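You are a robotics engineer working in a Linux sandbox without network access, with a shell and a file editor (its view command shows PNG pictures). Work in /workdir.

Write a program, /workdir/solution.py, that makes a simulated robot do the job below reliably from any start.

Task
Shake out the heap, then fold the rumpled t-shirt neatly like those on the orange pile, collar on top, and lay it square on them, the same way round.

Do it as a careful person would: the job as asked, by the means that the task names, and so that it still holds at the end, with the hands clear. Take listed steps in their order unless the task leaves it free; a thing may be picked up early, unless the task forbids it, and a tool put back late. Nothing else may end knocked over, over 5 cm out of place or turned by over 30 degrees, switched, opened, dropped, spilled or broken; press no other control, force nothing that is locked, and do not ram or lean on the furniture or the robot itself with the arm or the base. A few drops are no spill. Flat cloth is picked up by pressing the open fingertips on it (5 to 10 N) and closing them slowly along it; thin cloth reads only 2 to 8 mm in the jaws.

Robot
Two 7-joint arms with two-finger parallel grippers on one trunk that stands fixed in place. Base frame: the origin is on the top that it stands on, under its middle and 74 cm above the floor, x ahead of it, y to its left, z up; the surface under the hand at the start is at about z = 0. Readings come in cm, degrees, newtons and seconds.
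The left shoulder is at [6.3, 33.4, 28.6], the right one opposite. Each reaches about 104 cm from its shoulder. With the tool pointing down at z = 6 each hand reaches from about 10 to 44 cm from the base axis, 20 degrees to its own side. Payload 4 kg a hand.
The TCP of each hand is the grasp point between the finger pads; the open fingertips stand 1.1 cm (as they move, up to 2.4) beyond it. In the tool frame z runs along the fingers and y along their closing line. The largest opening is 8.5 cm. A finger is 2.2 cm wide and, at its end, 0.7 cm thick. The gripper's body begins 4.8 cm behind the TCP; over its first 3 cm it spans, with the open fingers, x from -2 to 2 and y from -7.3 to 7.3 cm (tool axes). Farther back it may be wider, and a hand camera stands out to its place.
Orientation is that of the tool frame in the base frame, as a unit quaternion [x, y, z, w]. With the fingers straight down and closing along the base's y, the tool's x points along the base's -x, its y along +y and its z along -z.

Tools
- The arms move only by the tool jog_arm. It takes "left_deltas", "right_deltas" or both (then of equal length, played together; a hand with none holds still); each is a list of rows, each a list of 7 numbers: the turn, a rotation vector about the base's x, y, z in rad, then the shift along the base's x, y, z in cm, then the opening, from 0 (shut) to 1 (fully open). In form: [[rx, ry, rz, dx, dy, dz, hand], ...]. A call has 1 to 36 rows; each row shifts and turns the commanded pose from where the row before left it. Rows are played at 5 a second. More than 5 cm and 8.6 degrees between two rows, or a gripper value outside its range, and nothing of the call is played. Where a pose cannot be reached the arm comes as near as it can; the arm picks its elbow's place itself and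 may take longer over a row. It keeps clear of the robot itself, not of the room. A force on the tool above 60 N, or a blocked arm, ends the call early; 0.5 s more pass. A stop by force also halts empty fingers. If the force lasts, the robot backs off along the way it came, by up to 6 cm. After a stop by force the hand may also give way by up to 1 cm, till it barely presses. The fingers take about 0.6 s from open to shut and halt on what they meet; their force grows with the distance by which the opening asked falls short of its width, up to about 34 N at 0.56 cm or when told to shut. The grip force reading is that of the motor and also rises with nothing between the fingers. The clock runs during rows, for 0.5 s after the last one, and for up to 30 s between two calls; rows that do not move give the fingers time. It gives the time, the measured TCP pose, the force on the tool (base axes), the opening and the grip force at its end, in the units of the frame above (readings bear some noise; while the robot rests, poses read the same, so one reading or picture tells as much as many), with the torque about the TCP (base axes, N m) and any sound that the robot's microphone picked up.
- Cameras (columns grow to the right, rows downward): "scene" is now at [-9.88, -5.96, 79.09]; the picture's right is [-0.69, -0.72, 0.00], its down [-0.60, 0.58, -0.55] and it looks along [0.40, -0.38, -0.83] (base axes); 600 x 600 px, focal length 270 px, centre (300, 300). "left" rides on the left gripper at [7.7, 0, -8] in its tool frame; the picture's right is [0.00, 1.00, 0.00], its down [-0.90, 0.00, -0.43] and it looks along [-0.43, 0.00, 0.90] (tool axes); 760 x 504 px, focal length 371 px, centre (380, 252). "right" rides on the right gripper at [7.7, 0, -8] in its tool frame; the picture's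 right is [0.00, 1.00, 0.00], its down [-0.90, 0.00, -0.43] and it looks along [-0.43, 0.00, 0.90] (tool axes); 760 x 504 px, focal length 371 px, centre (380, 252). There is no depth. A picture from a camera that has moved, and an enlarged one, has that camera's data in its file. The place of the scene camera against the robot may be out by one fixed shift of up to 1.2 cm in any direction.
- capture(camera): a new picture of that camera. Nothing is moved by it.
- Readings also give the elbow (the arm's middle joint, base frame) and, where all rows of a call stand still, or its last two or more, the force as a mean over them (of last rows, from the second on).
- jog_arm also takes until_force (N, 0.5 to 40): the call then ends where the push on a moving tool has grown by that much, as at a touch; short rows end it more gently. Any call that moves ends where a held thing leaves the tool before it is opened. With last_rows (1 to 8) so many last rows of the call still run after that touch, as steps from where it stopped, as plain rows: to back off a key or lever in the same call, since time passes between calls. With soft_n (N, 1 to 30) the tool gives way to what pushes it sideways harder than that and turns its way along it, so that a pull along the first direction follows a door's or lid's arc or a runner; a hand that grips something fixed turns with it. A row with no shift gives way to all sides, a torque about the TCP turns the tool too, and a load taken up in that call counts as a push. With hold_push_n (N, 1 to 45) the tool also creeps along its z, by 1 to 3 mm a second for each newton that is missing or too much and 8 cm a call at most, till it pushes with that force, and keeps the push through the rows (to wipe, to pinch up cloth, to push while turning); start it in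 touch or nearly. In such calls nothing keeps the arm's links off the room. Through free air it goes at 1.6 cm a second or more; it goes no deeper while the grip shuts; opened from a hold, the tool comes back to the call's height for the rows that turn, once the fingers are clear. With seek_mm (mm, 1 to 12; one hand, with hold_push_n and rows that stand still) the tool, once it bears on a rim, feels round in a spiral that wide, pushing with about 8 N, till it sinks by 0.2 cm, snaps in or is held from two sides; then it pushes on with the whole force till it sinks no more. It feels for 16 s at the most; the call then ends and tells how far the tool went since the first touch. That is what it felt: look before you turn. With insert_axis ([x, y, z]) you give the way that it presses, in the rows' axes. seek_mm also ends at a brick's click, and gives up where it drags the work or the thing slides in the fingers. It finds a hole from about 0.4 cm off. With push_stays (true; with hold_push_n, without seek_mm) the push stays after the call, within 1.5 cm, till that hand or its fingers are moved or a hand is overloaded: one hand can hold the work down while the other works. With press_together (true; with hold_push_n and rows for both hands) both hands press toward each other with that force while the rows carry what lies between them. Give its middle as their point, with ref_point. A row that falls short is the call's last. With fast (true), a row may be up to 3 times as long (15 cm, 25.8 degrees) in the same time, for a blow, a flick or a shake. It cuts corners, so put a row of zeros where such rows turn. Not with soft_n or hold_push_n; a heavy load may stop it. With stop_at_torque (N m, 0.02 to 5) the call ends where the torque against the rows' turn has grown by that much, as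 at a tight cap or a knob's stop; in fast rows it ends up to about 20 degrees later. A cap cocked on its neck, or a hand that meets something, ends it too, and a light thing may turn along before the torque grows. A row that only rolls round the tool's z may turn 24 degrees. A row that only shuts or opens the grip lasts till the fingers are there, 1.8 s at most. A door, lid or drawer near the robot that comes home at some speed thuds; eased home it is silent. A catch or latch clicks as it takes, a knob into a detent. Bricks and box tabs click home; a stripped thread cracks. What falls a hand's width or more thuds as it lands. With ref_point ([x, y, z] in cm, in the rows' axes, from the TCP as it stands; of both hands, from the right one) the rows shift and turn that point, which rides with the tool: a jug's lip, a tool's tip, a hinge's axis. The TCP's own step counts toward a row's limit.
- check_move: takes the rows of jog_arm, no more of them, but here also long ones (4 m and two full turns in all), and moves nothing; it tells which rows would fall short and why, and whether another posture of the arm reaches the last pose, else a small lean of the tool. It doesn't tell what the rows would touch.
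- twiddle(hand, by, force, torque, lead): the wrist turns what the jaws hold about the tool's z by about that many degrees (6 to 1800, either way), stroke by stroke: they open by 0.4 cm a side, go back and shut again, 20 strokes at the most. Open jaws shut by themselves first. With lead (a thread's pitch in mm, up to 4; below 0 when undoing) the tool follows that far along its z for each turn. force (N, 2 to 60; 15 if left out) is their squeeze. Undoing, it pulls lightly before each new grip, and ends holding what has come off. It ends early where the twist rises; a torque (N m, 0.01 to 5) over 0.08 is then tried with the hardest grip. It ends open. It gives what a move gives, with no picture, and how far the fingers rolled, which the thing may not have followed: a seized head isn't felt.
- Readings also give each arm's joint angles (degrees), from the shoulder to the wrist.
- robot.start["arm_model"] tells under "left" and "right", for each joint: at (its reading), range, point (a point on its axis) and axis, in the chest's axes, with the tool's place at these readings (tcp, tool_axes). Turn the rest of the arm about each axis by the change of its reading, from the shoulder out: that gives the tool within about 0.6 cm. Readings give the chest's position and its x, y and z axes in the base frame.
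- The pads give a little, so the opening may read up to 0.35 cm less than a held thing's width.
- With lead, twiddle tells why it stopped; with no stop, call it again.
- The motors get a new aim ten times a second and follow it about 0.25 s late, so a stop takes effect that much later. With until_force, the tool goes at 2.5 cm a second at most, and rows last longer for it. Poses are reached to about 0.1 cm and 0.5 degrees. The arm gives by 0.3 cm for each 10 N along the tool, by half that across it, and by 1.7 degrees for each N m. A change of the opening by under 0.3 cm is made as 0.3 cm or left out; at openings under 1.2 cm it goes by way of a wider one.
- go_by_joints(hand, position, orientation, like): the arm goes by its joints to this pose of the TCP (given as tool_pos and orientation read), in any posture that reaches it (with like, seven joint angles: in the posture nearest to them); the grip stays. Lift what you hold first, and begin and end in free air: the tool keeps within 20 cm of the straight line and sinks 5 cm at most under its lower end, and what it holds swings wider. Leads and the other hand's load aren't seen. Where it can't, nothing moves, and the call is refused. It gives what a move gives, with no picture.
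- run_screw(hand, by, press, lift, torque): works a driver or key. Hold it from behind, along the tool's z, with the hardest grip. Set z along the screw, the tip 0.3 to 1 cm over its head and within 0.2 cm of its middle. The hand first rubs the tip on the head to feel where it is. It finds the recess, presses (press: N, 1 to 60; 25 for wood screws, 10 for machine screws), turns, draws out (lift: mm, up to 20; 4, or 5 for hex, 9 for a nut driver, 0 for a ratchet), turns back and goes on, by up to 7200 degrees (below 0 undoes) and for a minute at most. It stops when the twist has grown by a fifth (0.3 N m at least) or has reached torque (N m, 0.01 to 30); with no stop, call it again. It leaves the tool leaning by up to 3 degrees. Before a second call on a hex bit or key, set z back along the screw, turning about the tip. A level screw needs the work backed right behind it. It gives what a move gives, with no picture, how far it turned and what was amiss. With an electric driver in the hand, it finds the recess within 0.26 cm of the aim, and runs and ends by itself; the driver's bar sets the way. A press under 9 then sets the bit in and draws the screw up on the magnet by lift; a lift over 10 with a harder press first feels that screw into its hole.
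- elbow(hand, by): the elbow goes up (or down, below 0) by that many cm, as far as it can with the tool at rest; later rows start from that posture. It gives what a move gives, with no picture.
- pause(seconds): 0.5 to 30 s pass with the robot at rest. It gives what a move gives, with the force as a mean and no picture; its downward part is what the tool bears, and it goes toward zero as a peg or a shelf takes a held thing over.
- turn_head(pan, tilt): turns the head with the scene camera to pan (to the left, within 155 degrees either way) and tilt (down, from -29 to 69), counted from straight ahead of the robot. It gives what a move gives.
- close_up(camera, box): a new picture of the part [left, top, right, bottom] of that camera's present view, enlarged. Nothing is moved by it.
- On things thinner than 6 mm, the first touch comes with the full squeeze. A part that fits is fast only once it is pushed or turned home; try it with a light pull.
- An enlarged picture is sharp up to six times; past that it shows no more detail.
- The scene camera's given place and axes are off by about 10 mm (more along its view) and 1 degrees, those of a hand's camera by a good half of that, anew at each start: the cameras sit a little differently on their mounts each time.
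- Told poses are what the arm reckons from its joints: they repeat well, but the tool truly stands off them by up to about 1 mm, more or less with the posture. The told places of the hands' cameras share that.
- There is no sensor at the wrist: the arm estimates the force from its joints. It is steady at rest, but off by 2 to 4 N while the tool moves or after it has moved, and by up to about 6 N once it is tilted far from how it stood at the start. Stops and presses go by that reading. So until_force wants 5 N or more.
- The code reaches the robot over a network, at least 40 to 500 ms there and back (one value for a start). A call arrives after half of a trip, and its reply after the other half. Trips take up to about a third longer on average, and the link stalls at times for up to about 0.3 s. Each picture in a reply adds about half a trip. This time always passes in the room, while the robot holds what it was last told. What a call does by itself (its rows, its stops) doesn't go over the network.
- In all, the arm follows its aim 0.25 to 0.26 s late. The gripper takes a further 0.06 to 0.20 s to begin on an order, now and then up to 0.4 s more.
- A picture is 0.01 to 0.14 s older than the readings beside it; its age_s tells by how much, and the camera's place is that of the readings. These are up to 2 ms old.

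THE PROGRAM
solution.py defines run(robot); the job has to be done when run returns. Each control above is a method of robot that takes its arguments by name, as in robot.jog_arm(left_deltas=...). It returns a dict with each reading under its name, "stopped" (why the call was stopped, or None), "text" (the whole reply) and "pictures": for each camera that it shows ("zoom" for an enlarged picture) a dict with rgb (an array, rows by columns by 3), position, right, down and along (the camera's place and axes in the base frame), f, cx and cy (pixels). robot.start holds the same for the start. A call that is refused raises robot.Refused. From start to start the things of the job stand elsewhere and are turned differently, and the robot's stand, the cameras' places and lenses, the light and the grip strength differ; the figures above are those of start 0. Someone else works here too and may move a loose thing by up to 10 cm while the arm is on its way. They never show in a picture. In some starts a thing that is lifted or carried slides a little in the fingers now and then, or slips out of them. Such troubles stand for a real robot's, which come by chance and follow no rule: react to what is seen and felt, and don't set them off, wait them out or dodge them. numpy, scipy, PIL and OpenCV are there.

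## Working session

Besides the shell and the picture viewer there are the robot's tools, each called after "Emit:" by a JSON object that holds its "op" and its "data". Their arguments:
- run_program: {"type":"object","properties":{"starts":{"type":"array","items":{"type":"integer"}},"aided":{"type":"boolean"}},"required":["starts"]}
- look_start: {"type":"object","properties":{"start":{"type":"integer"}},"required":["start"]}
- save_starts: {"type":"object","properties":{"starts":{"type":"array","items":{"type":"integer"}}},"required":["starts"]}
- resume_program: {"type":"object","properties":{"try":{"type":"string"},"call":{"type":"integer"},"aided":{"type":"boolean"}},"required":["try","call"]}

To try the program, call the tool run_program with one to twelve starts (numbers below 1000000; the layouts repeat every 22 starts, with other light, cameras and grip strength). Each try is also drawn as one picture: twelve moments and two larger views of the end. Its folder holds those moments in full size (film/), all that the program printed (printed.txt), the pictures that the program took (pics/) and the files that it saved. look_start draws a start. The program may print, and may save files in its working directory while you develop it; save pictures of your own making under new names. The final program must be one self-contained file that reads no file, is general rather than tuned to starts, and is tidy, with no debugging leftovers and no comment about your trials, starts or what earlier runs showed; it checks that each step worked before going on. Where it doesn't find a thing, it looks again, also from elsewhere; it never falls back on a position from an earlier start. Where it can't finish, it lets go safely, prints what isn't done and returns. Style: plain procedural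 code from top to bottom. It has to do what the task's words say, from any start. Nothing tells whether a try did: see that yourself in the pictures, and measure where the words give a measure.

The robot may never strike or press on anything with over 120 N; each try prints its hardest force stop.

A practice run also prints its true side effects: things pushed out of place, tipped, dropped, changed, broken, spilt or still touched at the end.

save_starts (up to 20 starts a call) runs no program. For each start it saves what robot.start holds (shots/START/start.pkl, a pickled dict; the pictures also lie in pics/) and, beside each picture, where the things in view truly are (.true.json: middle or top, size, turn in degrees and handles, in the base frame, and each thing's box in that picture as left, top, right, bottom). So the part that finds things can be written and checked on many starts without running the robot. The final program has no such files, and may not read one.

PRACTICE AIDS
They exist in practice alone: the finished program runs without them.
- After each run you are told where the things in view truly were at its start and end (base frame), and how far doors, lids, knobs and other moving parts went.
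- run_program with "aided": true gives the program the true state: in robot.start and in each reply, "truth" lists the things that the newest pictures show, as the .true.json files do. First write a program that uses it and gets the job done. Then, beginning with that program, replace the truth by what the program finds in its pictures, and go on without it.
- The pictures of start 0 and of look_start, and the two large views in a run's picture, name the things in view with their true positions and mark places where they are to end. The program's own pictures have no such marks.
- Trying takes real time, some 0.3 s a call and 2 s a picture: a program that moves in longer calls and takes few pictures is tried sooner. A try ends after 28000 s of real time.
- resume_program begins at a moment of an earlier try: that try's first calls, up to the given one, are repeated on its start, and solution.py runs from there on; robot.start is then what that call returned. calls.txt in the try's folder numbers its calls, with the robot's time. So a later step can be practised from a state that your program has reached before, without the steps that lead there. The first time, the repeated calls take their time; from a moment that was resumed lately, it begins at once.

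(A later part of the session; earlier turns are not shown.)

```bash
cd /workdir && ls && wc -l src/*.py dev/*.py && cat src/10_basics.py src/20_camera.py src/30_arms.py
```

```text
__pycache__
dev
pics
runs
shots
solution.py
src
start0
view
   59 src/10_basics.py
  115 src/20_camera.py
  227 src/30_arms.py
  171 src/40_moves.py
  117 src/50_looking.py
  153 src/60_table.py
   60 src/70_grips.py
  116 src/80_opening.py
   56 dev/devtools.py
    4 dev/e1.py
   26 dev/e2.py
   19 dev/e3.py
   16 dev/fakebot.py
   14 dev/kin.py
    9 dev/layouts.py
   53 dev/lib0.py
   81 dev/lib1.py
   14 dev/mont.py
    6 dev/offline.py
   10 dev/t_base.py
   16 dev/t_cal.py
    9 dev/t_corner.py
   22 dev/t_dry.py
   10 dev/t_el.py
   24 dev/t_fit.py
   39 dev/t_ik.py
   13 dev/t_pile.py
   16 dev/t_plan.py
    5 dev/t_post.py
   11 dev/t_reach.py
   34 dev/t_room.py
    8 dev/t_sv.py
   18 dev/t_tpl.py
   22 dev/util.py
 1573 total
import cv2
import numpy as np
from scipy.ndimage import map_coordinates
from scipy.optimize import least_squares
from scipy.spatial.transform import Rotation
from types import SimpleNamespace

HANDS = ("left", "right")
OTHER = {"left": "right", "right": "left"}
UP = np.array([0.0, 0.0, 1.0])

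# What the program knows so far: the robot, its last reading, the room, the pile and the cameras' mounts.
known = SimpleNamespace()


class Failed(Exception):
    """A step did not work."""


def unit(degrees):
    a = np.radians(degrees)
    return np.stack([np.cos(a), np.sin(a)], -1)


def angle(v):
    v = np.asarray(v)
    return np.degrees(np.arctan2(v[..., 1], v[..., 0]))


def wrap(degrees):
    return (degrees + 180) % 360 - 180


def length(v):
    return np.linalg.norm(v, axis=-1)


def normed(v):
    return v / np.maximum(length(v), 1e-9)[..., None]


def at(xy, z):
    """Points of the table's plan, raised to the height z."""
    xy = np.asarray(xy, float)[..., :2]
    return np.concatenate([xy, np.broadcast_to(z, xy.shape[:-1])[..., None]], -1)


def placed(points, frames):
    """Points given in a frame's own axes, in the base frame; a frame is [x, y, heading of its x axis]."""
    points, frames = np.asarray(points, float), np.asarray(frames, float)[..., None, :]
    xy = frames[..., :2] + points[:, :1] * unit(frames[..., 2]) + points[:, 1:2] * unit(frames[..., 2] + 90)
    return xy if points.shape[1] == 2 else at(xy, points[:, 2])


def within(xy, frame):
    """Points of the base frame in the axes of the frame."""
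    return (np.asarray(xy)[..., :2] - frame[:2]) @ unit(frame[2] + np.array([0, 90])).T


# ---------------------------------------------------------------- cameras and the room

TABLE_WIDTH = 70.0


def corrected(pic, mount):
    """The picture with its camera shifted (cm) and turned (degrees) along the camera's own axes."""
    told = np.array([pic["right"], pic["down"], pic["along"]], float)
    right, down, along = Rotation.from_rotvec(np.radians(mount[3:])).as_matrix() @ told
    return dict(pic, position=pic["position"] + mount[:3] @ told, right=right, down=down, along=along)


def project(pic, points):
    d = np.asarray(points, float) - pic["position"]
    depth = np.maximum(d @ pic["along"], 1e-3)
    return np.stack([pic["cx"] - 0.5 + pic["f"] * (d @ pic["right"]) / depth,
                     pic["cy"] - 0.5 + pic["f"] * (d @ pic["down"]) / depth], -1)


def ray(pic, pixels):
    pixels = np.asarray(pixels, float) + 0.5
    return (pic["along"] + (pixels[..., :1] - pic["cx"]) / pic["f"] * pic["right"]
            + (pixels[..., 1:] - pic["cy"]) / pic["f"] * pic["down"])


def sample(image, pixels, outside=0):
    pixels = np.clip(pixels, -1e4, 1e4).astype(np.float32)
    return cv2.remap(image, pixels[..., 0], pixels[..., 1], cv2.INTER_LINEAR, borderValue=outside)


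def redness(rgb):
    """About 0 on grey things and 0.4 or more on orange cloth, whatever the light."""
    rgb = cv2.GaussianBlur(rgb.astype(np.float32), (0, 0), 0.8)
    return (rgb[..., 0] - rgb[..., 2]) / (rgb[..., 0] + rgb[..., 2] + 12)


def grey_brightness(pic):
    """Log brightness of the picture; NaN on and near cloth and the robot."""
    light = cv2.GaussianBlur(pic["rgb"].astype(np.float32).mean(2), (0, 0), 0.8)
    hidden = (redness(pic["rgb"]) > 0.25) | pic["robot"]
    hidden = cv2.dilate(hidden.astype(np.uint8), np.ones((7, 7))) > 0
    return np.where(hidden, np.nan, np.log(light + 5)).astype(np.float32)


def find_corner(pics):
    """The heading of the back wall and the distances of the back and end walls, roughly."""
    grid = np.stack(np.meshgrid(*[np.arange(-110, 110, 0.5)] * 2), -1)
    votes = []
    for pic in pics:
        plan = sample(grey_brightness(pic), project(pic, at(grid, 0)), np.nan)
        dy, dx = np.gradient(cv2.GaussianBlur(plan, (0, 0), 1.0), 0.5)
        edge = np.hypot(dx, dy) > 0.03
        votes.append(np.c_[grid[edge], angle(np.c_[dx[edge], dy[edge]]), np.minimum(np.hypot(dx, dy)[edge], 0.15)])
    votes = np.vstack(votes)
    distances = np.arange(15, 110, 0.5)

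    def strongest_line(votes, heading):
        v = votes[abs(wrap(votes[:, 2] - heading)) < 6]
        weight = np.histogram(v[:, :2] @ unit(heading), distances, weights=v[:, 3])[0]
        weight = np.convolve(weight, [1, 2, 3, 3, 3, 2, 1], "same")
        return weight.max(), distances[weight.argmax()]

    corners = []
    for heading in range(360):
        weight, back = strongest_line(votes, heading)
        on_table = abs(back - votes[:, :2] @ unit(heading) - TABLE_WIDTH / 2) < TABLE_WIDTH / 2 - 4
        end_weight, end = strongest_line(votes[on_table], heading + 90)
        corners.append((weight * end_weight, heading, back, end))
    return np.array(max(corners)[1:])


def wall_foot(room, wall, along, beyond=0.0):
    """Points where the table meets the back (0) or end (1) wall, so far from their corner."""
    normal, side = unit(room[0] + 90 * wall), unit(room[0] + 90 - 90 * wall)
    xy = (room[1 + wall] + np.asarray(beyond))[..., None] * normal + (room[2 - wall] - along)[..., None] * side
    return at(xy, 0)


def edge_pixels(pic, light, room, wall, reach):
    """Pixels within reach (cm) of a wall's foot at which the dark table gives way to the light wall."""
    along = np.arange(2.0, (130, 62)[wall], 1.0)
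    beyond = np.arange(-reach - 1, reach + 1, 0.05)
    pixels = project(pic, wall_foot(room, wall, along[:, None], beyond[None]))
    rise = np.gradient(cv2.GaussianBlur(sample(light, pixels, np.nan), (0, 0), 2.5, sigmaY=0.01), 0.05, axis=1)
    rise = np.nan_to_num(rise, nan=-1)[:, 16:-16]
    best = rise.argmax(1)
    rows = np.flatnonzero((rise.max(1) > 0.2) & (best > 0) & (best < rise.shape[1] - 1))
    return pixels[rows, best[rows] + 16]


def calibrate(shots, room):
    """Fit the walls and the three cameras' mounts so that all pictures agree on the walls' feet."""
    cameras = ("scene",) + HANDS
    spread = np.array([[0.9] * 3 + [0.7] * 3, [0.4] * 3 + [0.4] * 3, [0.4] * 3 + [0.4] * 3])
    lights = [grey_brightness(pic) for _, pic in shots]
    x = np.r_[room, np.zeros(18)]

    def views(x):
        return [corrected(pic, x[3:].reshape(3, 6)[cameras.index(name)]) for name, pic in shots]

    def misfit(x, edges):
        pics, out = views(x), [x[3:] / spread.ravel()]
        for shot, wall, pixels in edges:
            ends = wall_foot(x, wall, np.array([0.0, 50.0])) - pics[shot]["position"]
            off = normed(ray(pics[shot], pixels)) @ normed(np.cross(*ends)) / 0.004
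            out.append(off / np.sqrt(1 + (off / 2) ** 2))
        return np.concatenate(out)

    for reach in (5, 2.5, 1.2):
        edges = [(i, wall, edge_pixels(pic, lights[i], x, wall, reach))
                 for i, pic in enumerate(views(x)) for wall in (0, 1)]
        x = least_squares(misfit, x, args=([e for e in edges if len(e[2]) > 6],), max_nfev=25).x
    return x[:3], dict(zip(cameras, x[3:].reshape(3, 6)))


# ---------------------------------------------------------------- the arms' geometry
# A pose is [x, y, z, yaw, lean x, lean y, opening]: yaw is the heading of the hand's camera side, the lean is
# how far (degrees) and which way the fingers point off straight down, and the opening is in cm.

UPPER_ARM, FOREARM, HAND = 42.1, 31.4, 31.0
FULL_OPENING = 8.5
# Balls (x, y, z, radius) in the tool's frame that cover the hand; the first four open with the fingers.
HAND_BALLS = np.array([[0, 0.3, 1.0, 1.2], [0, -0.3, 1.0, 1.2], [0, 1.5, -2.5, 1.7], [0, -1.5, -2.5, 1.7],
                       [0, 5.2, -7, 2.0], [0, -5.2, -7, 2.0], [0, 0, -9, 4.0], [8.3, 0, -9.2, 3.0],
                       [5, 2.7, -15.5, 2.6], [5, -2.7, -15.5, 2.6], [0, 0, -15, 4.5], [0, 0, -23, 5.2],
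                       [0, 0, -HAND, 7.0]])
RADII = np.r_[HAND_BALLS[:, 3], 6.0, 6.0, 7.5, 6.5, 6.5, 6.5]
LEANS = np.vstack([[0, 0]] + [tilt * unit(np.arange(0, 360, 360 / n)) for tilt, n in
                              ((10, 8), (20, 12), (30, 16), (42, 16), (55, 16), (70, 20), (85, 20))])


def tool_turn(poses):
    poses = np.atleast_2d(poses)
    zero = np.zeros(len(poses))
    return (Rotation.from_rotvec(np.radians(np.c_[poses[:, 5], -poses[:, 4], zero]))
            * Rotation.from_rotvec(np.radians(np.c_[zero, zero, poses[:, 3]])) * Rotation.from_quat([1, 0, 0, 0]))


def chain(hand, joints):
    """For rows of joint angles: a point on each joint's axis, the axes, and the tool's place and turn."""
    model, joints = known.model[hand], np.atleast_2d(joints)
    turn, shift, points, axes = np.eye(3)[None], known.chest[None], [], []
    for point, axis, change in zip(model["point"], model["axis"], np.radians(joints - model["at"]).T):
        step = Rotation.from_rotvec(change[:, None] * normed(axis)).as_matrix()
        place = turn @ point + shift
        turn = turn @ step
        shift = place - turn @ point
        points.append(turn @ point + shift)
        axes.append(turn @ axis)
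    return np.stack(points, 1), np.stack(axes, 1), turn @ model["tcp"] + shift, turn @ model["tool_axes"].T


def stepped(hand, joints, pose, free=1.0):
    """The joint angles after the smallest move of the free joints toward the pose, which is how the arm moves."""
    points, axes, tcp, turn = chain(hand, joints)
    slopes = np.concatenate([np.cross(axes, tcp[:, None] - points), 30 * axes], 2).transpose(0, 2, 1) * free
    error = np.c_[pose[:3] - tcp, 30 * (tool_turn(pose) * Rotation.from_matrix(turn).inv()).as_rotvec()]
    step = np.degrees(np.linalg.pinv(slopes, 1e-3) @ error[..., None])[..., 0]
    return joints + step / np.maximum(abs(step).max(1, keepdims=True) / 25, 1)


def postures(hand, pose):
    """Joint angles that reach the pose with the elbow straight up, and swung a little to either side."""
    heading = angle(arm_shape(hand, pose)[0][0, len(HAND_BALLS) - 1] - known.shoulder[hand])
    ways = np.sign(known.model[hand]["axis"][:, 2])
    joints = np.array([[heading * ways[0], 25, twist, 85, 0, 75, (pose[3] - heading) * ways[6]]
                       for twist in (0, -20, 20, -40, 40)])
    for _ in range(14):
        joints = stepped(hand, joints, pose, np.arange(7) != 2)
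    return joints[length(chain(hand, joints)[2] - pose[:3]) < 0.5]


def arm_shape(hand, poses, joints=None):
    """The balls that cover the arm at each pose, and the room (about cm) that its joints have left.

    Without joint angles, the elbow is taken to point straight up.
    """
    poses = np.atleast_2d(poses)
    axes, shoulder = tool_turn(poses).as_matrix(), known.shoulder[hand]
    local = np.tile(HAND_BALLS[:, :3], (len(poses), 1, 1))
    local[:, :4, 1] += np.sign(HAND_BALLS[:4, 1]) * poses[:, 6:] / 2
    balls = poses[:, None, :3] + local @ axes.transpose(0, 2, 1)
    wrist = balls[:, -1]
    if joints is None:
        span, out = length(wrist - shoulder), normed(wrist - shoulder)
        cos = np.clip((UPPER_ARM ** 2 + span ** 2 - FOREARM ** 2) / (2 * UPPER_ARM * span), -1, 1)[:, None]
        elbow = shoulder + UPPER_ARM * (cos * out + np.sqrt(1 - cos ** 2) * normed(UP - out[:, 2:] * out))
        forearm, heading = normed(wrist - elbow), angle(out)
        bend = np.degrees(np.arccos(np.clip((forearm * axes[:, :, 2]).sum(1), -1, 1)))
        hinge = np.cross(forearm, axes[:, :, 2])
        roll = angle(np.c_[-(hinge * axes[:, :, 1]).sum(1), (hinge * axes[:, :, 0]).sum(1)])
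        roll = poses[:, 3] - heading + wrap(roll - poses[:, 3] + heading)
        forward = ((elbow - shoulder)[:, :2] * unit(heading)).sum(1)
        room = np.minimum.reduce([72.5 - span, span - 25, (114 - bend) / 3, (bend - 12) / 3, (166 - abs(roll)) / 5,
                                  length(wrist[:, :2] - shoulder[:2]) - 12, (135 - abs(heading)) / 5,
                                  (forward + 22) / 6])
    else:
        elbow, (low, high) = chain(hand, joints)[0][:, 3], known.model[hand]["range"].T
        room = np.atleast_2d(np.minimum(joints - low, high - joints)).min(1) / 3
    links = [wrist + (elbow - wrist) * k for k in (1 / 3, 2 / 3, 1)]
    links += [elbow + (shoulder - elbow) * k for k in (1 / 3, 2 / 3, 1)]
    return np.concatenate([balls, np.stack(links, 1)], 1), room


def present_shape(hand):
    return arm_shape(hand, known.pose[hand], np.array(known.reading[hand + "_joint angles"]))[0]


def wall_distances(xy):
    """How far points are from the back wall and from the end wall."""
    xy = np.asarray(xy)[..., :2]
    return known.room[1] - xy @ unit(known.room[0]), known.room[2] - xy @ unit(known.room[0] + 90)


def gaps(balls, radii, others, other_radii):
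    d = balls[..., :, None, :] - others[..., None, :, :]
    return (np.sqrt(np.einsum("...i,...i", d, d)) - radii[:, None] - other_radii).min((-1, -2))


def pile_distance(xy):
    beyond = abs(within(xy, known.pile)) - known.pile_size / 2
    return length(np.maximum(beyond, 0)) + np.minimum(beyond.max(-1), 0)


def clearance(hand, poses, other_balls=None, joints=None):
    """The least room (about cm) that each pose leaves: to joint limits, walls, table, pile, trunk and both arms."""
    balls, joints = arm_shape(hand, poses, joints)
    moving, radii, n = balls[:, :-2], RADII[:-2], len(HAND_BALLS)
    walls = np.minimum(*wall_distances(moving)) - radii
    trunk = np.hypot(np.maximum(abs(moving[..., 0] + 2) - 4, 0), moving[..., 1]) - 5 - radii
    table = (moving[..., 2] - radii)[:, 4:] - 1
    rooms = [joints, walls.min(1), trunk.min(1), table.min(1), gaps(balls[:, :n], RADII[:n], balls[:, -2:], RADII[-2:])]
    for shoulder in known.shoulder.values():
        above = np.maximum(moving[:, :n, 2] - shoulder[2], 0)
        rooms.append((np.hypot(length(moving[:, :n, :2] - shoulder[:2]), above) - 5 - radii[:n]).min(1))
    if known.pile is not None:
        pile = np.maximum(pile_distance(moving[:, 2:n]), moving[:, 2:n, 2] - known.pile_top) - radii[2:n]
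        rooms.append(pile.min(1) + 1.5)
    if other_balls is not None:
        rooms.append(gaps(balls[:, 4:-1], RADII[4:-1], other_balls[..., 4:, :], RADII[4:]) - 1)
    return np.minimum.reduce(rooms)


def between(poses, count):
    """The path through the poses with so many steps to each leg."""
    poses = np.asarray(poses, float)
    part = np.arange(1, count + 1)[:, None] / count
    steps = poses[..., :-1, None, :] + part * np.diff(poses, axis=-2)[..., None, :]
    return steps.reshape(*poses.shape[:-2], -1, poses.shape[-1])


def other_shape(hand, paths):
    """The balls of the other arm: along its path if it has one, else where it is."""
    return arm_shape(OTHER[hand], paths[OTHER[hand]])[0] if OTHER[hand] in paths else present_shape(OTHER[hand])


def path_clearance(paths):
    """The least room along the hands' paths (of equal length); a hand without one stays where it is."""
    dense = {h: between(paths[h], 4) for h in paths}
    return min(clearance(h, dense[h], other_shape(h, dense)).min() for h in paths)


def strain(room):
    return np.maximum(3.5 - room, 0) ** 2 + 40 * np.maximum(1 - room, 0)


def best_leans(hand, points, yaws, opening, first_lean, others):
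    """For the best of the yaws: (cost, poses) through the points, leaning only as far as it needs.

    first_lean is the lean that the path has to start with, or None for one that sets both fingertips level.
    With the hand leaning, the points are kept at the fingertips, which is where the cloth is held.
    """
    best = (np.inf, None)
    for yaw, extra in sorted(yaws, key=lambda option: option[1]):
        if extra > best[0]:
            break
        first = np.arange(-40, 41, 10)[:, None] * unit(yaw[0]) if first_lean is None else np.array([first_lean])
        leans = np.vstack([first, LEANS[length(LEANS) < 45 + 1.5 * max(points[:, 2].max() - 15, 0)]])
        change = 0.12 * length(leans[:, None] - leans[None]) + 0.002 * length(leans[:, None] - leans[None]) ** 2
        total, came, stages = None, [], []
        for i, point in enumerate(points):
            poses = np.c_[np.tile([*point, yaw[i]], (len(leans), 1)), leans, np.full(len(leans), opening)]
            poses[:, :3] = hand_point(poses)
            cost = strain(clearance(hand, poses, None if others is None else others[i % len(others)])) + 0.02 * length(leans)
            if i == 0:
                total = np.where(np.arange(len(leans)) < len(first), cost + 0.06 * length(leans), np.inf)
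            else:
                came.append((total + change).argmin(1))
                total = (total + change).min(1) + cost
            stages.append(poses)
        chain = [int(total.argmin())]
        for step in came[::-1]:
            chain.insert(0, step[chain[0]])
        if total.min() + extra < best[0]:
            best = total.min() + extra, np.array([stage[k] for stage, k in zip(stages, chain)])
    return best


def finger_length(opening):
    """How far the fingertips stand beyond the TCP."""
    return np.minimum(np.sqrt(5.71 ** 2 - (np.asarray(opening) / 2 - 0.49) ** 2) - 3.2, 2.45)


def hand_point(tip_poses):
    """Where the TCP is when the fingertips are at the pose's point; leaning tips stand on their lower edge."""
    tip_poses = np.atleast_2d(tip_poses)
    axes = tool_turn(tip_poses).as_matrix()
    return (tip_poses[:, :3] - finger_length(tip_poses[:, 6:]) * axes[:, :, 2]
            + 0.9 * abs(axes[:, 2, :1]) * UP)


def yaw_choices(hand, point, closing, slack):
    """(yaw, cost) for each way to have the fingers close within slack degrees of a heading."""
    heading = angle(point[:2] - known.shoulder[hand][:2])
    yaws = []
    for off in np.arange(-slack, slack + 1, 15 if slack < 60 else 30):
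        for side in (90, -90):
            yaw = heading + wrap(closing + off + side - heading)
            if abs(yaw - heading) < 165:
                yaws.append((yaw, 0.08 * abs(off) * (slack < 90) + 0.015 * abs(yaw - heading)))
    return yaws


def plan_strokes(points, closing=None, opening=0.0, slack=15, turn=0.0):
    """(cost, poses) for one or both hands' fingertips to run through their points together, turning by about turn.

    With closing (a heading for each hand) the first point is a pinch; without, the hands go on from where they are.
    """
    paths, costs = {}, {}
    for hand in (list(points) * 2)[:2 * len(points) - 1]:
        other, now, part = OTHER[hand], known.pose[hand], np.linspace(0, 1, len(points[hand]))
        beside = None if other in points and other not in paths else other_shape(hand, paths)
        if closing is None:
            offs = sorted(range(-slack, slack + 1, 30 if slack > 15 else 15), key=abs)
            yaws, first_lean = [(now[3] + (turn + off) * part, 0.06 * abs(off)) for off in offs], now[4:6]
        else:
            yaws = [(yaw + turn * part, cost) for yaw, cost in yaw_choices(hand, points[hand][0], closing[hand], slack)]
            first_lean = None
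        costs[hand], paths[hand] = best_leans(hand, np.asarray(points[hand], float), yaws, opening, first_lean, beside)
    return sum(costs.values()), paths
```

```bash
cd /workdir && cat src/40_moves.py src/50_looking.py
```

```text
# ---------------------------------------------------------------- moving

def measured_pose(hand, near_yaw):
    turn = Rotation.from_quat(known.reading[hand + "_orientation"])
    fingers = turn.apply(UP)
    lean = normed(fingers[:2]) * np.degrees(np.arccos(np.clip(-fingers[2], -1, 1)))
    yaw = angle((Rotation.from_rotvec(np.radians([-lean[1], lean[0], 0])) * turn).apply([1, 0, 0]))
    return np.array([*known.reading[hand + "_tool_pos"], near_yaw + wrap(yaw - near_yaw), *lean,
                     min(known.reading[hand + "_width"], FULL_OPENING)])


def fingertips(hand):
    pose = known.pose[hand]
    return 2 * pose[:3] - hand_point(pose)[0]


def rows_through(paths, step=4.8, turn=8.0):
    """The hands' paths from where they are, cut into equal numbers of poses a row apart."""
    legs = {h: np.vstack([known.pose[h], path]) for h, path in paths.items()}
    counts = np.max([np.maximum(length(np.diff(leg[:, :3], axis=0)) / step, length(np.diff(leg[:, 3:6], axis=0)) / turn)
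                     for leg in legs.values()], 0)
    counts = np.maximum(np.ceil(counts - 1e-6), 1).astype(int)
    return {h: np.vstack([leg[:1]] + [between(leg[i:i + 2], n) for i, n in enumerate(counts)])
            for h, leg in legs.items()}


def foreseen(hand, starts, poses):
    """The joint angles at each of the poses (first axis) for each start, as the elbow drifts on the way."""
    joints = [np.atleast_2d(starts)]
    for pose in between(poses, 2):
        joints.append(stepped(hand, joints[-1], pose))
    return np.array(joints[::2])


def foreseen_room(hand, starts, rows):
    """The room that the arm will have at each row, for each of its starting postures."""
    other, joints = OTHER[hand], foreseen(hand, starts, rows[hand])
    beside = present_shape(other)
    if other in rows:
        beside = arm_shape(other, rows[other], foreseen(other, known.reading[other + "_joint angles"], rows[other])[:, 0])[0]
    return np.array([clearance(hand, rows[hand], beside, joints[:, k]) for k in range(joints.shape[1])]), joints


def ready_elbows(paths):
    """In free air: give each arm the posture from which its elbow will keep clearest along the paths."""
    rows = rows_through(paths)
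    for hand in paths:
        pose, now = known.pose[hand], np.array(known.reading[hand + "_joint angles"])
        starts = np.vstack([now, postures(hand, pose)])
        room, joints = foreseen_room(hand, starts, rows)
        cost = strain(room).max(1) + 0.05 * np.maximum(abs(joints[[0, -1], :, 2]) - 45, 0).sum(0)
        best = np.argmin(cost + (1.5 + 0.01 * abs(starts[:, 2])) * (np.arange(len(starts)) > 0))
        if best:
            log('   reset',hand,now,'->',starts[best],room.min(1),cost)
            try:
                known.reading = known.robot.go_by_joints(hand=hand, position=pose[:3].tolist(), like=starts[best].tolist(),
                                                         orientation=tool_turn(pose).as_quat()[0].tolist())
            except known.robot.Refused as e:
                log('   refused',e)
                continue
            pose[:6] = measured_pose(hand, pose[3])[:6]


def safe_rows(rows):
    """How many rows can be played before an arm comes too near something. Elbows are raised where that helps."""
    count = len(next(iter(rows.values()))) - 1
    for hand in rows:
        for last_try in (False, True):
            room = foreseen_room(hand, known.reading[hand + "_joint angles"], rows)[0][0]
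            tight = np.flatnonzero(room < min(0.3, room[0] - 0.3))
            if not len(tight) or tight[0] > 4 or last_try:
                break
            log('   raise',hand,room)
            known.reading = known.robot.elbow(hand=hand, by=15)
        count = min([count, *np.maximum(tight - 3, np.minimum(tight - 1, 1))])
    if count < 1:
        raise Failed("an arm would come too near something")
    return int(count)


def play(paths, step=4.8, **options):
    """Play the hands' lists of poses together, in rows of at most step cm. True if they were carried out."""
    rows = rows_through(paths, step, 24.0 if options.get("fast") else 8.0)
    while len(next(iter(rows.values()))) > 1:
        count, deltas = safe_rows({h: poses[:37] for h, poses in rows.items()}), {}
        for hand, poses in rows.items():
            turns = tool_turn(poses[:count + 1])
            deltas[hand + "_deltas"] = np.c_[(turns[1:] * turns[:-1].inv()).as_rotvec(),
                                             np.diff(poses[:count + 1, :3], axis=0),
                                             np.clip(poses[1:count + 1, 6] / FULL_OPENING, 0, 1)].tolist()
            rows[hand], known.pose[hand] = poses[count:], poses[count].copy()
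        known.reading = known.robot.jog_arm(**deltas, **options)
        for hand in paths:
            known.pose[hand][:6] = measured_pose(hand, known.pose[hand][3])[:6]
        if known.reading["stopped"] or "out of reach" in known.reading["text"]:
            return False
    return True


def duration(paths):
    """About how many rows the paths (poses along the last axis but one) take."""
    legs = np.diff(paths, axis=-2)
    return np.maximum(length(legs[..., :3]) / 4.8, length(legs[..., 3:6]) / 8).sum(-1)


def detours(start, goal, count):
    """The straight way from pose to pose and random ways round, each through two poses in between."""
    rng = np.random.default_rng(count)
    ways = np.tile(start + np.array([[0], [1 / 3], [2 / 3], [1]]) * (goal - start), (count, 1, 1))
    size = np.linspace(0, 1, count)[:, None, None]
    part = np.sort(rng.random((count, 2, 1)), 1)
    ways[1:, 1:3, 3:6] = (start + part * (goal - start))[1:, :, 3:6]
    ways[:, 1:3, :3] += size * (rng.normal(0, 11, (count, 1, 3)) + rng.normal(0, 5, (count, 2, 3)))
    ways[:, 1:3, 4:6] += size * rng.normal(0, 10, (count, 1, 2))
    ways[:, 1:3, 2] = np.maximum(ways[:, 1:3, 2], min(start[2], goal[2]))
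    return ways


def plan_travel(goals):
    """The quickest clear way for the hands to go to their goals together, or None."""
    for count in (1, 40, 250):
        ways = {h: detours(known.pose[h], goals[h], count) for h in goals}
        dense = {h: between(ways[h], 7).reshape(-1, 7) for h in goals}
        room = np.min([clearance(h, dense[h], other_shape(h, dense)).reshape(count, -1) for h in goals], 0)
        first, last = (path_clearance({h: [end[h]] * 2 for h in goals}) for end in (known.pose, goals))
        needed = np.interp(np.arange(21), [0, 7, 13, 20], np.minimum([first - 0.3, 1.5, 1.5, last - 0.3], 1.5))
        clear = (room > needed).all(1)
        if clear.any():
            best = np.argmin(np.where(clear, np.max([duration(w) for w in ways.values()], 0), np.inf))
            return {h: ways[h][best, 1 if count > 1 else 3:] for h in goals}
    return None


def travel(goals):
    """Bring hands to their goal poses through free air: together if they can, else one after the other."""
    way = plan_travel(goals)
    if way is None and len(goals) == 2:
        first = next((h for h in HANDS if path_clearance({h: [goals[h]] * 2}) > 0 and plan_travel({h: goals[h]})), None)
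        if first:
            travel({first: goals[first]})
            return travel({OTHER[first]: goals[OTHER[first]]})
    if way is None:
        raise Failed("no clear way for the hands")
    ready_elbows(way)
    if not play(way):
        raise Failed("a hand was held up on its way")


def changed(pose, shift=(0, 0, 0), opening=None):
    """The pose, shifted and with another opening."""
    pose = np.array(pose, float)
    pose[..., :3] += shift
    if opening is not None:
        pose[..., 6] = opening
    return pose


def begin(robot):
    """Note the robot's shoulders and where its hands are."""
    known.robot, known.reading = robot, robot.start
    known.chest = np.array(robot.start["chest position"])
    known.model = model = {h: {k: np.array(v) for k, v in robot.start["arm_model"][h].items()} for h in HANDS}
    known.shoulder = {h: known.chest + [*model[h]["point"][0][:2], model[h]["point"][1][2]] for h in HANDS}
    known.pose, known.pile = {}, None
    for hand in HANDS:
        heading = angle(robot.start[hand + "_tool_pos"] - known.shoulder[hand])
        roll = robot.start[hand + "_joint angles"][6] * model[hand]["axis"][6][2]
        known.pose[hand] = measured_pose(hand, heading + np.sign(roll) * min(abs(roll), 180))
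    known.mount = {camera: np.zeros(6) for camera in ("scene",) + HANDS}


# ---------------------------------------------------------------- looking

PIXEL = 0.25  # cm, in plan views
CAMERA_PLACE = np.array([7.7, 0.0, -8.0])
CAMERA_SIGHT = np.array([-0.2, 0.0, 0.98])  # the middle of what the fingers leave free of a hand camera's view


def with_robot(pic, camera):
    """The picture with a mask of what the robot may hide in it."""
    balls = [between([[0, 0, 0, 6], [0, 0, 6, 6], [-1, 0, 26, 5.5], [-4, 0, 34, 3], [-11, 0, 56, 3]], 8)]
    for hand in HANDS:
        shape = np.c_[present_shape(hand)[0], RADII]
        own = len(HAND_BALLS) if hand == camera else 0
        links = np.vstack([shape[[-8, -7, -4, -1]], [*at(shape[-1], 3), 5.0]])
        balls += [shape[own:len(HAND_BALLS)], between(links[2:] if own else links, 8)]
    balls = np.vstack(balls)
    depth = (balls[:, :3] - pic["position"]) @ pic["along"]
    balls, depth = balls[depth > balls[:, 3] + 2], depth[depth > balls[:, 3] + 2]
    rim = normed(np.cross(balls[:, None, :3] - pic["position"], at(unit(np.arange(0, 360, 20)), 0) @ [
        pic["right"], pic["down"], pic["along"]]))
    mask = np.zeros(pic["rgb"].shape[:2], np.uint8)
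    for outline in project(pic, balls[:, None, :3] + (balls[:, None, 3:] + 0.4) * rim):
        cv2.fillConvexPoly(mask, np.clip(outline, -8000, 8000).astype(np.int32), 1)
    if camera != "scene":
        half = known.pose[camera][6] / 2
        to_camera = np.array([[0, 1, 0], [-0.903, 0, -0.43], [-0.43, 0, 0.903]]) * 1.0
        for side in (1, -1):
            finger = [[x, side * y, z] for x in (-1.6, 1.6) for y, z in
                      ((half - 0.5, 3), (half + 1.5, 3), (half + 3.5, -2), (8, -5), (0, -5), (half - 0.5, -3.5))]
            seen = (finger - CAMERA_PLACE) @ to_camera.T
            outline = [pic["cx"], pic["cy"]] + pic["f"] * seen[:, :2] / seen[:, 2:]
            cv2.fillConvexPoly(mask, cv2.convexHull(outline.astype(np.int32)), 1)
    return dict(pic, robot=(mask > 0) & (redness(pic["rgb"]) < 0.3))


def take_picture(camera, points=None):
    """A new picture; of the scene camera, the part that holds the points can be had enlarged."""
    if points is None:
        pic = known.robot.capture(camera=camera)["pictures"][camera]
    else:
        pixels = project(known.scene, points)
        middle, size = (pixels.min(0) + pixels.max(0)) / 2, min(np.ptp(pixels, axis=0).max() / 2 + 4, 299)
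        middle = np.clip(middle, size, 600 - size)
        box = [int(v) for v in (*(middle - size), *(middle + size))]
        pic = known.robot.close_up(camera=camera, box=box)["pictures"]["zoom"]
    return with_robot(corrected(pic, known.mount[camera]), camera)


def plan_view(pic, middle, size, z):
    """The picture as seen from straight above at the height z: its colours, their places, what is cloth or seen."""
    steps = np.arange(-size / 2, size / 2, PIXEL)
    xy = np.stack(np.meshgrid(steps, steps), -1) + np.asarray(middle)[:2]
    pixels = project(pic, at(xy, z))
    rgb = sample(pic["rgb"], pixels)
    seen = sample((~pic["robot"]).astype(np.uint8), pixels) > 0
    cloth = seen & (sample(redness(pic["rgb"]), pixels) > 0.33)
    return SimpleNamespace(rgb=rgb, xy=xy, seen=seen, cloth=cloth, pic=pic, z=z)


def disc(radius):
    size = 2 * int(round(radius / PIXEL)) + 1
    return cv2.getStructuringElement(cv2.MORPH_ELLIPSE, (size, size))


def blobs(mask, least=15):
    """The mask's patches of at least so many square cm, holes filled, the largest first."""
    mask = cv2.morphologyEx(mask.astype(np.uint8), cv2.MORPH_CLOSE, disc(0.5))
    outlines = sorted(cv2.findContours(mask, cv2.RETR_EXTERNAL, cv2.CHAIN_APPROX_NONE)[0], key=cv2.contourArea)
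    return [cv2.drawContours(np.zeros_like(mask), [o], 0, 1, -1) > 0
            for o in outlines[::-1] if cv2.contourArea(o) * PIXEL ** 2 >= least]


def viewing_pose(hand, target, distance, goals, not_yaws=(), slant=0.06):
    """A pose from which the hand's camera sees the target; slant is the cost of a degree off straight down."""
    heading = angle(target[:2] - known.shoulder[hand][:2])
    poses = np.array([[0, 0, 0, heading + roll, *lean, FULL_OPENING] for roll in range(-150, 151, 20)
                      for lean in LEANS[length(LEANS) < 60]])
    axes = tool_turn(poses).as_matrix()
    sight = axes @ CAMERA_SIGHT
    poses[:, :3] = target - distance * sight - axes @ CAMERA_PLACE
    other = other_shape(hand, goals)
    cost = (strain(clearance(hand, poses, other) - 1) + slant * np.degrees(np.arccos(-sight[:, 2]))
            + 0.1 * duration(np.stack([0 * poses + known.pose[hand], poses], 1)))
    for yaw in not_yaws:
        cost += 0.2 * np.maximum(70 - abs(wrap(poses[:, 3] - yaw)), 0)
    return poses[cost.argmin()]


def aim_head(target):
    d = np.asarray(target) - known.scene["position"]
    known.reading = known.robot.turn_head(pan=float(angle(d)),
                                          tilt=float(min(angle([length(d[:2]), -d[2]]), 65)))
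    known.scene = take_picture("scene")


def survey():
    """Find the walls and set the cameras right against each other. Gives the pictures that were taken."""
    shots = [(camera, with_robot(pic, camera)) for camera, pic in known.robot.start["pictures"].items()]
    known.scene = dict(shots)["scene"]
    known.room = find_corner([pic for _, pic in shots])
    yaws = {h: [known.pose[h][3]] for h in HANDS}
    for along in (20, 35):
        goals = {}
        for hand in HANDS:
            side = wall_distances(known.shoulder[hand])[1] > wall_distances(known.shoulder[OTHER[hand]])[1]
            target = wall_foot(known.room, 0, along + 30.0 * side, -16.0)
            goals[hand] = viewing_pose(hand, target, 45, goals, yaws[hand], 0.02)
            yaws[hand].append(goals[hand][3])
        travel(goals)
        shots += [(hand, take_picture(hand)) for hand in HANDS]
        aim_head(at((wall_foot(known.room, 0, 0.0)[:2] * (0.7 if along == 20 else 0.25) + [10, 0]), 0))
        shots.append(("scene", known.scene))
    known.room, known.mount = calibrate(shots, known.room)
    known.scene = corrected(known.scene, known.mount["scene"])
    return [(camera, corrected(pic, known.mount[camera])) for camera, pic in shots]
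```

```bash
cd /workdir && cat src/60_table.py src/70_grips.py
```

```text
# ---------------------------------------------------------------- the pile and the free table

def common_view(pics, middle, size, z):
    """The plan view in which cloth is only what every picture that sees the place shows as cloth."""
    views = [plan_view(pic, middle, size, z) for pic in pics]
    seen = np.sum([view.seen for view in views], 0)
    cloth = np.sum([view.cloth for view in views], 0)
    back, end = wall_distances(views[0].xy)
    on_table = (back > 0) & (end > 0) & (back < TABLE_WIDTH + 5)
    return SimpleNamespace(xy=views[0].xy, seen=seen > 0, cloth=on_table & (cloth > 0.8 * seen))


def solid(mask):
    return np.any(blobs(mask) + [mask], 0)


def printed(view, blob):
    """The white print within a patch of cloth."""
    inner = cv2.erode(blob.astype(np.uint8), disc(1.0)) > 0
    return inner & (redness(view.rgb) < 0.3) & (view.rgb.mean(2) > np.median(view.rgb[blob].mean(1)))


def box_of(view, blob):
    """The frame (x along the longer sides) and the size of the box round a patch, and how well it fills it."""
    blob = cv2.morphologyEx(blob.astype(np.uint8), cv2.MORPH_OPEN, disc(1.0)) > 0
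    middle, size, turn = cv2.minAreaRect(view.xy[blob].astype(np.float32))
    frame = np.array([*middle, turn + 90 * (size[1] > size[0])])
    return frame, np.array(sorted(size)[::-1]), blob.sum() * PIXEL ** 2 / np.prod(size)


def table_room(xy):
    """How far points are from the table's edges and from everything that stands on it."""
    xy = np.asarray(xy)[..., :2]
    back, end = wall_distances(xy)
    bases = [length(xy - shoulder[:2]) - 5.5 for shoulder in known.shoulder.values()]
    return np.minimum.reduce([back, end, TABLE_WIDTH - back, known.room[2] + 32 - end, length(xy) - 6, xy[..., 0] + 2,
                              pile_distance(xy), *bases])


def map_reach():
    """For each hand, the most room that it can have with its fingertips at each point of a grid over the table."""
    grid = np.stack(np.meshgrid(np.arange(-20, 92, 4.0), np.arange(-88, 92, 4.0), np.arange(0, 80, 20.0),
                                indexing="ij"), -1)
    back, end = wall_distances(grid)
    known.reach = {}
    for hand in HANDS:
        near = (np.minimum(back, end) > -3) & (back < TABLE_WIDTH + 15) & (length(grid - known.shoulder[hand]) < 95)
        points = grid[near]
        heading = angle(points - known.shoulder[hand])
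        best = np.full(len(points), -6.0)
        for tilt, way in [(0, 0)] + [(t, w) for t in (25, 50, 75) for w in (0, -50, 50, -100, 100, 180)]:
            for roll in (0, -70, 70, -140, 140):
                rows = np.flatnonzero((best < 4 - 0.025 * tilt) & (tilt < 30 + 1.5 * points[:, 2]))
                poses = np.c_[points[rows], heading[rows] + roll, tilt * unit(heading[rows] + way), 0 * rows]
                poses[:, :3] = hand_point(poses)
                best[rows] = np.maximum(best[rows], np.minimum(clearance(hand, poses), 4.5) - 0.025 * tilt)
        known.reach[hand] = np.full(grid.shape[:3], -6.0)
        known.reach[hand][near] = best


def reach_cost(hand, points):
    cells = (np.asarray(points) - [-20, -88, 0]) / [4, 4, 20]
    return strain(map_coordinates(known.reach[hand], np.moveaxis(cells, -1, 0), order=1, mode="nearest") - 0.5)


def crossing_cost(points):
    """The cost of the arms coming near each other with the hands at these points."""
    part = np.array([1.0, 0.75, 0.5])[:, None]
    left, right = (known.shoulder[h][:2] + part * (points[h][..., None, :2] - known.shoulder[h][:2]) for h in HANDS)
    gap = length(left[..., :, None, :] - right[..., None, :, :]).min((-1, -2))
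    return 0.15 * np.maximum(22 - gap, 0) ** 2 + 0.3 * np.maximum(points["right"][..., 1] - points["left"][..., 1], 0)


def covered(outline):
    """Points a few cm apart that cover the polygon."""
    outline = np.array(outline, float)
    rim = np.vstack([between([a, b], int(length(b - a) / 6) + 1) for a, b in zip(outline, np.roll(outline, -1, 0))])
    return np.vstack([rim, (rim[::2] + rim.mean(0)) / 2, [rim.mean(0)]])


def best_frames(lying, points, extra=None, count=1, margin=3.0):
    """(cost, frame) of the best places for a motion: cloth will be at lying, the hands at their points."""
    spots = np.stack(np.meshgrid(np.arange(-20, 90, 2.0), np.arange(-80, 80, 2.0)), -1).reshape(-1, 2)
    spots = spots[table_room(spots + 0.0) > 4]
    frames = np.c_[np.repeat(spots, 36, 0), np.tile(np.arange(0, 360, 10), len(spots))]
    cost = 0 * frames[:, 0] if extra is None else extra(frames)
    for hand in points:
        cost = cost + reach_cost(hand, placed(points[hand], frames)).max(1)
    kept = np.argsort(cost)[:8000]
    frames, cost = frames[kept], cost[kept]
    room = table_room(placed(covered(lying), frames))
    cost += 0.25 * np.maximum(margin - room.min(1), 0) ** 2 + np.maximum(-room, 0).sum(1) - 0.05 * room.min(1)
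    if len(points) == 2:
        cost += crossing_cost({h: placed(points[h], frames)[:, -1] for h in HANDS})
    best = []
    for _ in range(count):
        best.append((cost.min(), frames[cost.argmin()]))
        cost[length(frames[:, :2] - best[-1][1][:2]) + abs(wrap(frames[:, 2] - best[-1][1][2])) / 3 < 7] = np.inf
    return best


def look_down(target, size, z, hands=HANDS, distance=42):
    """A plan view round the target from whichever of the free hands can look down on it best."""
    target = at(target, z)
    hand = min(hands, key=lambda h: reach_cost(h, target[None] + 30 * UP)[0] + 0.05 * length(target - known.pose[h][:3]))
    goals = {}
    if OTHER[hand] in hands and length(known.pose[OTHER[hand]][:2] - target[:2]) < 0.5 * size + 10:
        goals[OTHER[hand]] = resting_pose(OTHER[hand], target)
    goals[hand] = viewing_pose(hand, target, distance, beside=goals.get(OTHER[hand]))
    travel(goals)
    return plan_view(take_picture(hand), target, size, z)


def resting_pose(hand, away_from):
    """A pose high up near the hand's own shoulder and well away from a point."""
    poses = np.array([[*at(known.shoulder[hand][:2] + radius * unit(heading), 32), heading + roll, 0, 0, FULL_OPENING]
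                      for radius in (26, 34, 42) for heading in range(-110, 111, 10) for roll in (-70, 0, 70)])
    other = arm_shape(OTHER[hand], [[*at(away_from, 30), angle(away_from - known.shoulder[OTHER[hand]]), 0, 0, 8]])[0]
    cost = (strain(clearance(hand, poses, other) - 2) + 0.3 * np.maximum(42 - length(poses[:, :2] - away_from[:2]), 0)
            + 0.1 * duration(np.stack([0 * poses + known.pose[hand], poses], 1)))
    return poses[cost.argmin()]


def print_height(pics, middle):
    """The height at which the pictures agree best on what lies round the middle."""
    heights, agreement = np.arange(0.6, 10, 0.2), []
    for z in heights:
        views = [plan_view(pic, middle, 14, z) for pic in pics]
        greys = [redness(view.rgb).ravel() for view in views if view.seen.mean() > 0.9]
        agreement.append(np.corrcoef(greys).mean() if len(greys) > 1 else 0)
    return heights[np.argmax(agreement)]


def find_pile_and_heap(pics):
    """Tell the pile from the heap, measure the pile from above, and give the heap's middle."""
    view = common_view(pics, (30, 0), 170, 3.0)
    cores = blobs(cv2.morphologyEx(solid(view.cloth).astype(np.uint8), cv2.MORPH_OPEN, disc(4)), 120)
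    if len(cores) < 2:
        raise Failed("the pile and the heap were not both seen")
    pile, heap = sorted(cores[:2], key=lambda blob: -box_of(view, blob)[2] * blob.sum() ** 0.25)
    middle = view.xy[pile].mean(0)
    close = look_down(middle, 44, 4.0)
    known.pile_top = print_height([close.pic] + pics, middle)
    close = plan_view(close.pic, middle, 44, known.pile_top)
    heap_core = view.xy[heap].mean(0)
    own = length(close.xy - middle) < length(close.xy - heap_core) + 4
    blob = blobs(cv2.morphologyEx(solid(close.cloth & own).astype(np.uint8), cv2.MORPH_OPEN, disc(3)))[0]
    known.pile, known.pile_size, _ = box_of(close, blob)
    if within(close.xy[printed(close, blob)], known.pile)[:, 0].mean() > 0:
        known.pile[2] += 180
    return heap_core, close


# ---------------------------------------------------------------- gripping cloth

PINCH_OPENING = 3.5
INSET = 1.8  # cm from the cloth's edge to the middle of a pinch


def holds(hand):
    return known.pose[hand][6] == 0 and known.reading[hand + "_width"] > 0.1


def check_holds(hands):
    if not all(holds(hand) for hand in hands):
        raise Failed("the shirt slipped from the fingers")


def pinch(poses):
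    """Press the open fingertips on the cloth at the hands' poses and close them slowly along it."""
    travel({h: changed(poses[h], 7 * UP, PINCH_OPENING) for h in poses})
    play({h: [changed(poses[h], 0.5 * UP, PINCH_OPENING)] for h in poses})
    openings = PINCH_OPENING * np.array([1, 1, 1, 1, 0.8, 0.6, 0.4, 0.2, 0])
    play({h: [changed(known.pose[h], opening=w) for w in openings] for h in poses}, hold_push_n=8)
    check_holds(poses)


def carry(points, step=4.8, turn=0.0, slack=0, **options):
    """Move the holding hands' fingertips through their points."""
    paths = plan_strokes({h: np.vstack([fingertips(h), points[h]]) for h in points}, slack=slack, turn=turn)[1]
    paths = {h: changed(path, opening=0) for h, path in paths.items()}
    if path_clearance(paths) < -0.5:
        log('LOW CLEARANCE',path_clearance(paths))
    done = play({h: path[1:] for h, path in paths.items()}, step, **options)
    check_holds(points)
    return done


def line(start, end, spacing=9.0):
    """Points from start (left out) to end."""
    return between([start, end], int(np.ceil(length(np.subtract(end, start)) / spacing)))


def ways(goals, spacing=9.0):
    """For each hand, as many points from its fingertips through its goals."""
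    legs = {h: np.vstack([fingertips(h), goals[h]]) for h in goals}
    counts = np.ceil(np.max([length(np.diff(leg, axis=0)) for leg in legs.values()], 0) / spacing + 1e-6).astype(int)
    return {h: np.vstack([between(leg[i:i + 2], n) for i, n in enumerate(counts)]) for h, leg in legs.items()}


def release(hands, rise=7.0):
    """Open the fingers and take them up and out of the cloth."""
    opened = {h: changed(known.pose[h], opening=PINCH_OPENING) for h in hands}
    back = {h: -tool_turn(opened[h]).apply(UP)[0] for h in hands}
    play({h: [opened[h], opened[h], changed(opened[h], rise * normed(back[h] + 0.3 * UP))] for h in hands})


def shake(hands, times=2):
    """Shake the hanging shirt with quick strokes down and up."""
    play({h: [changed(known.pose[h], -drop * UP) for drop in (11, 11, 0, 0) * times] for h in hands}, 14, fast=True)
    check_holds(hands)
```

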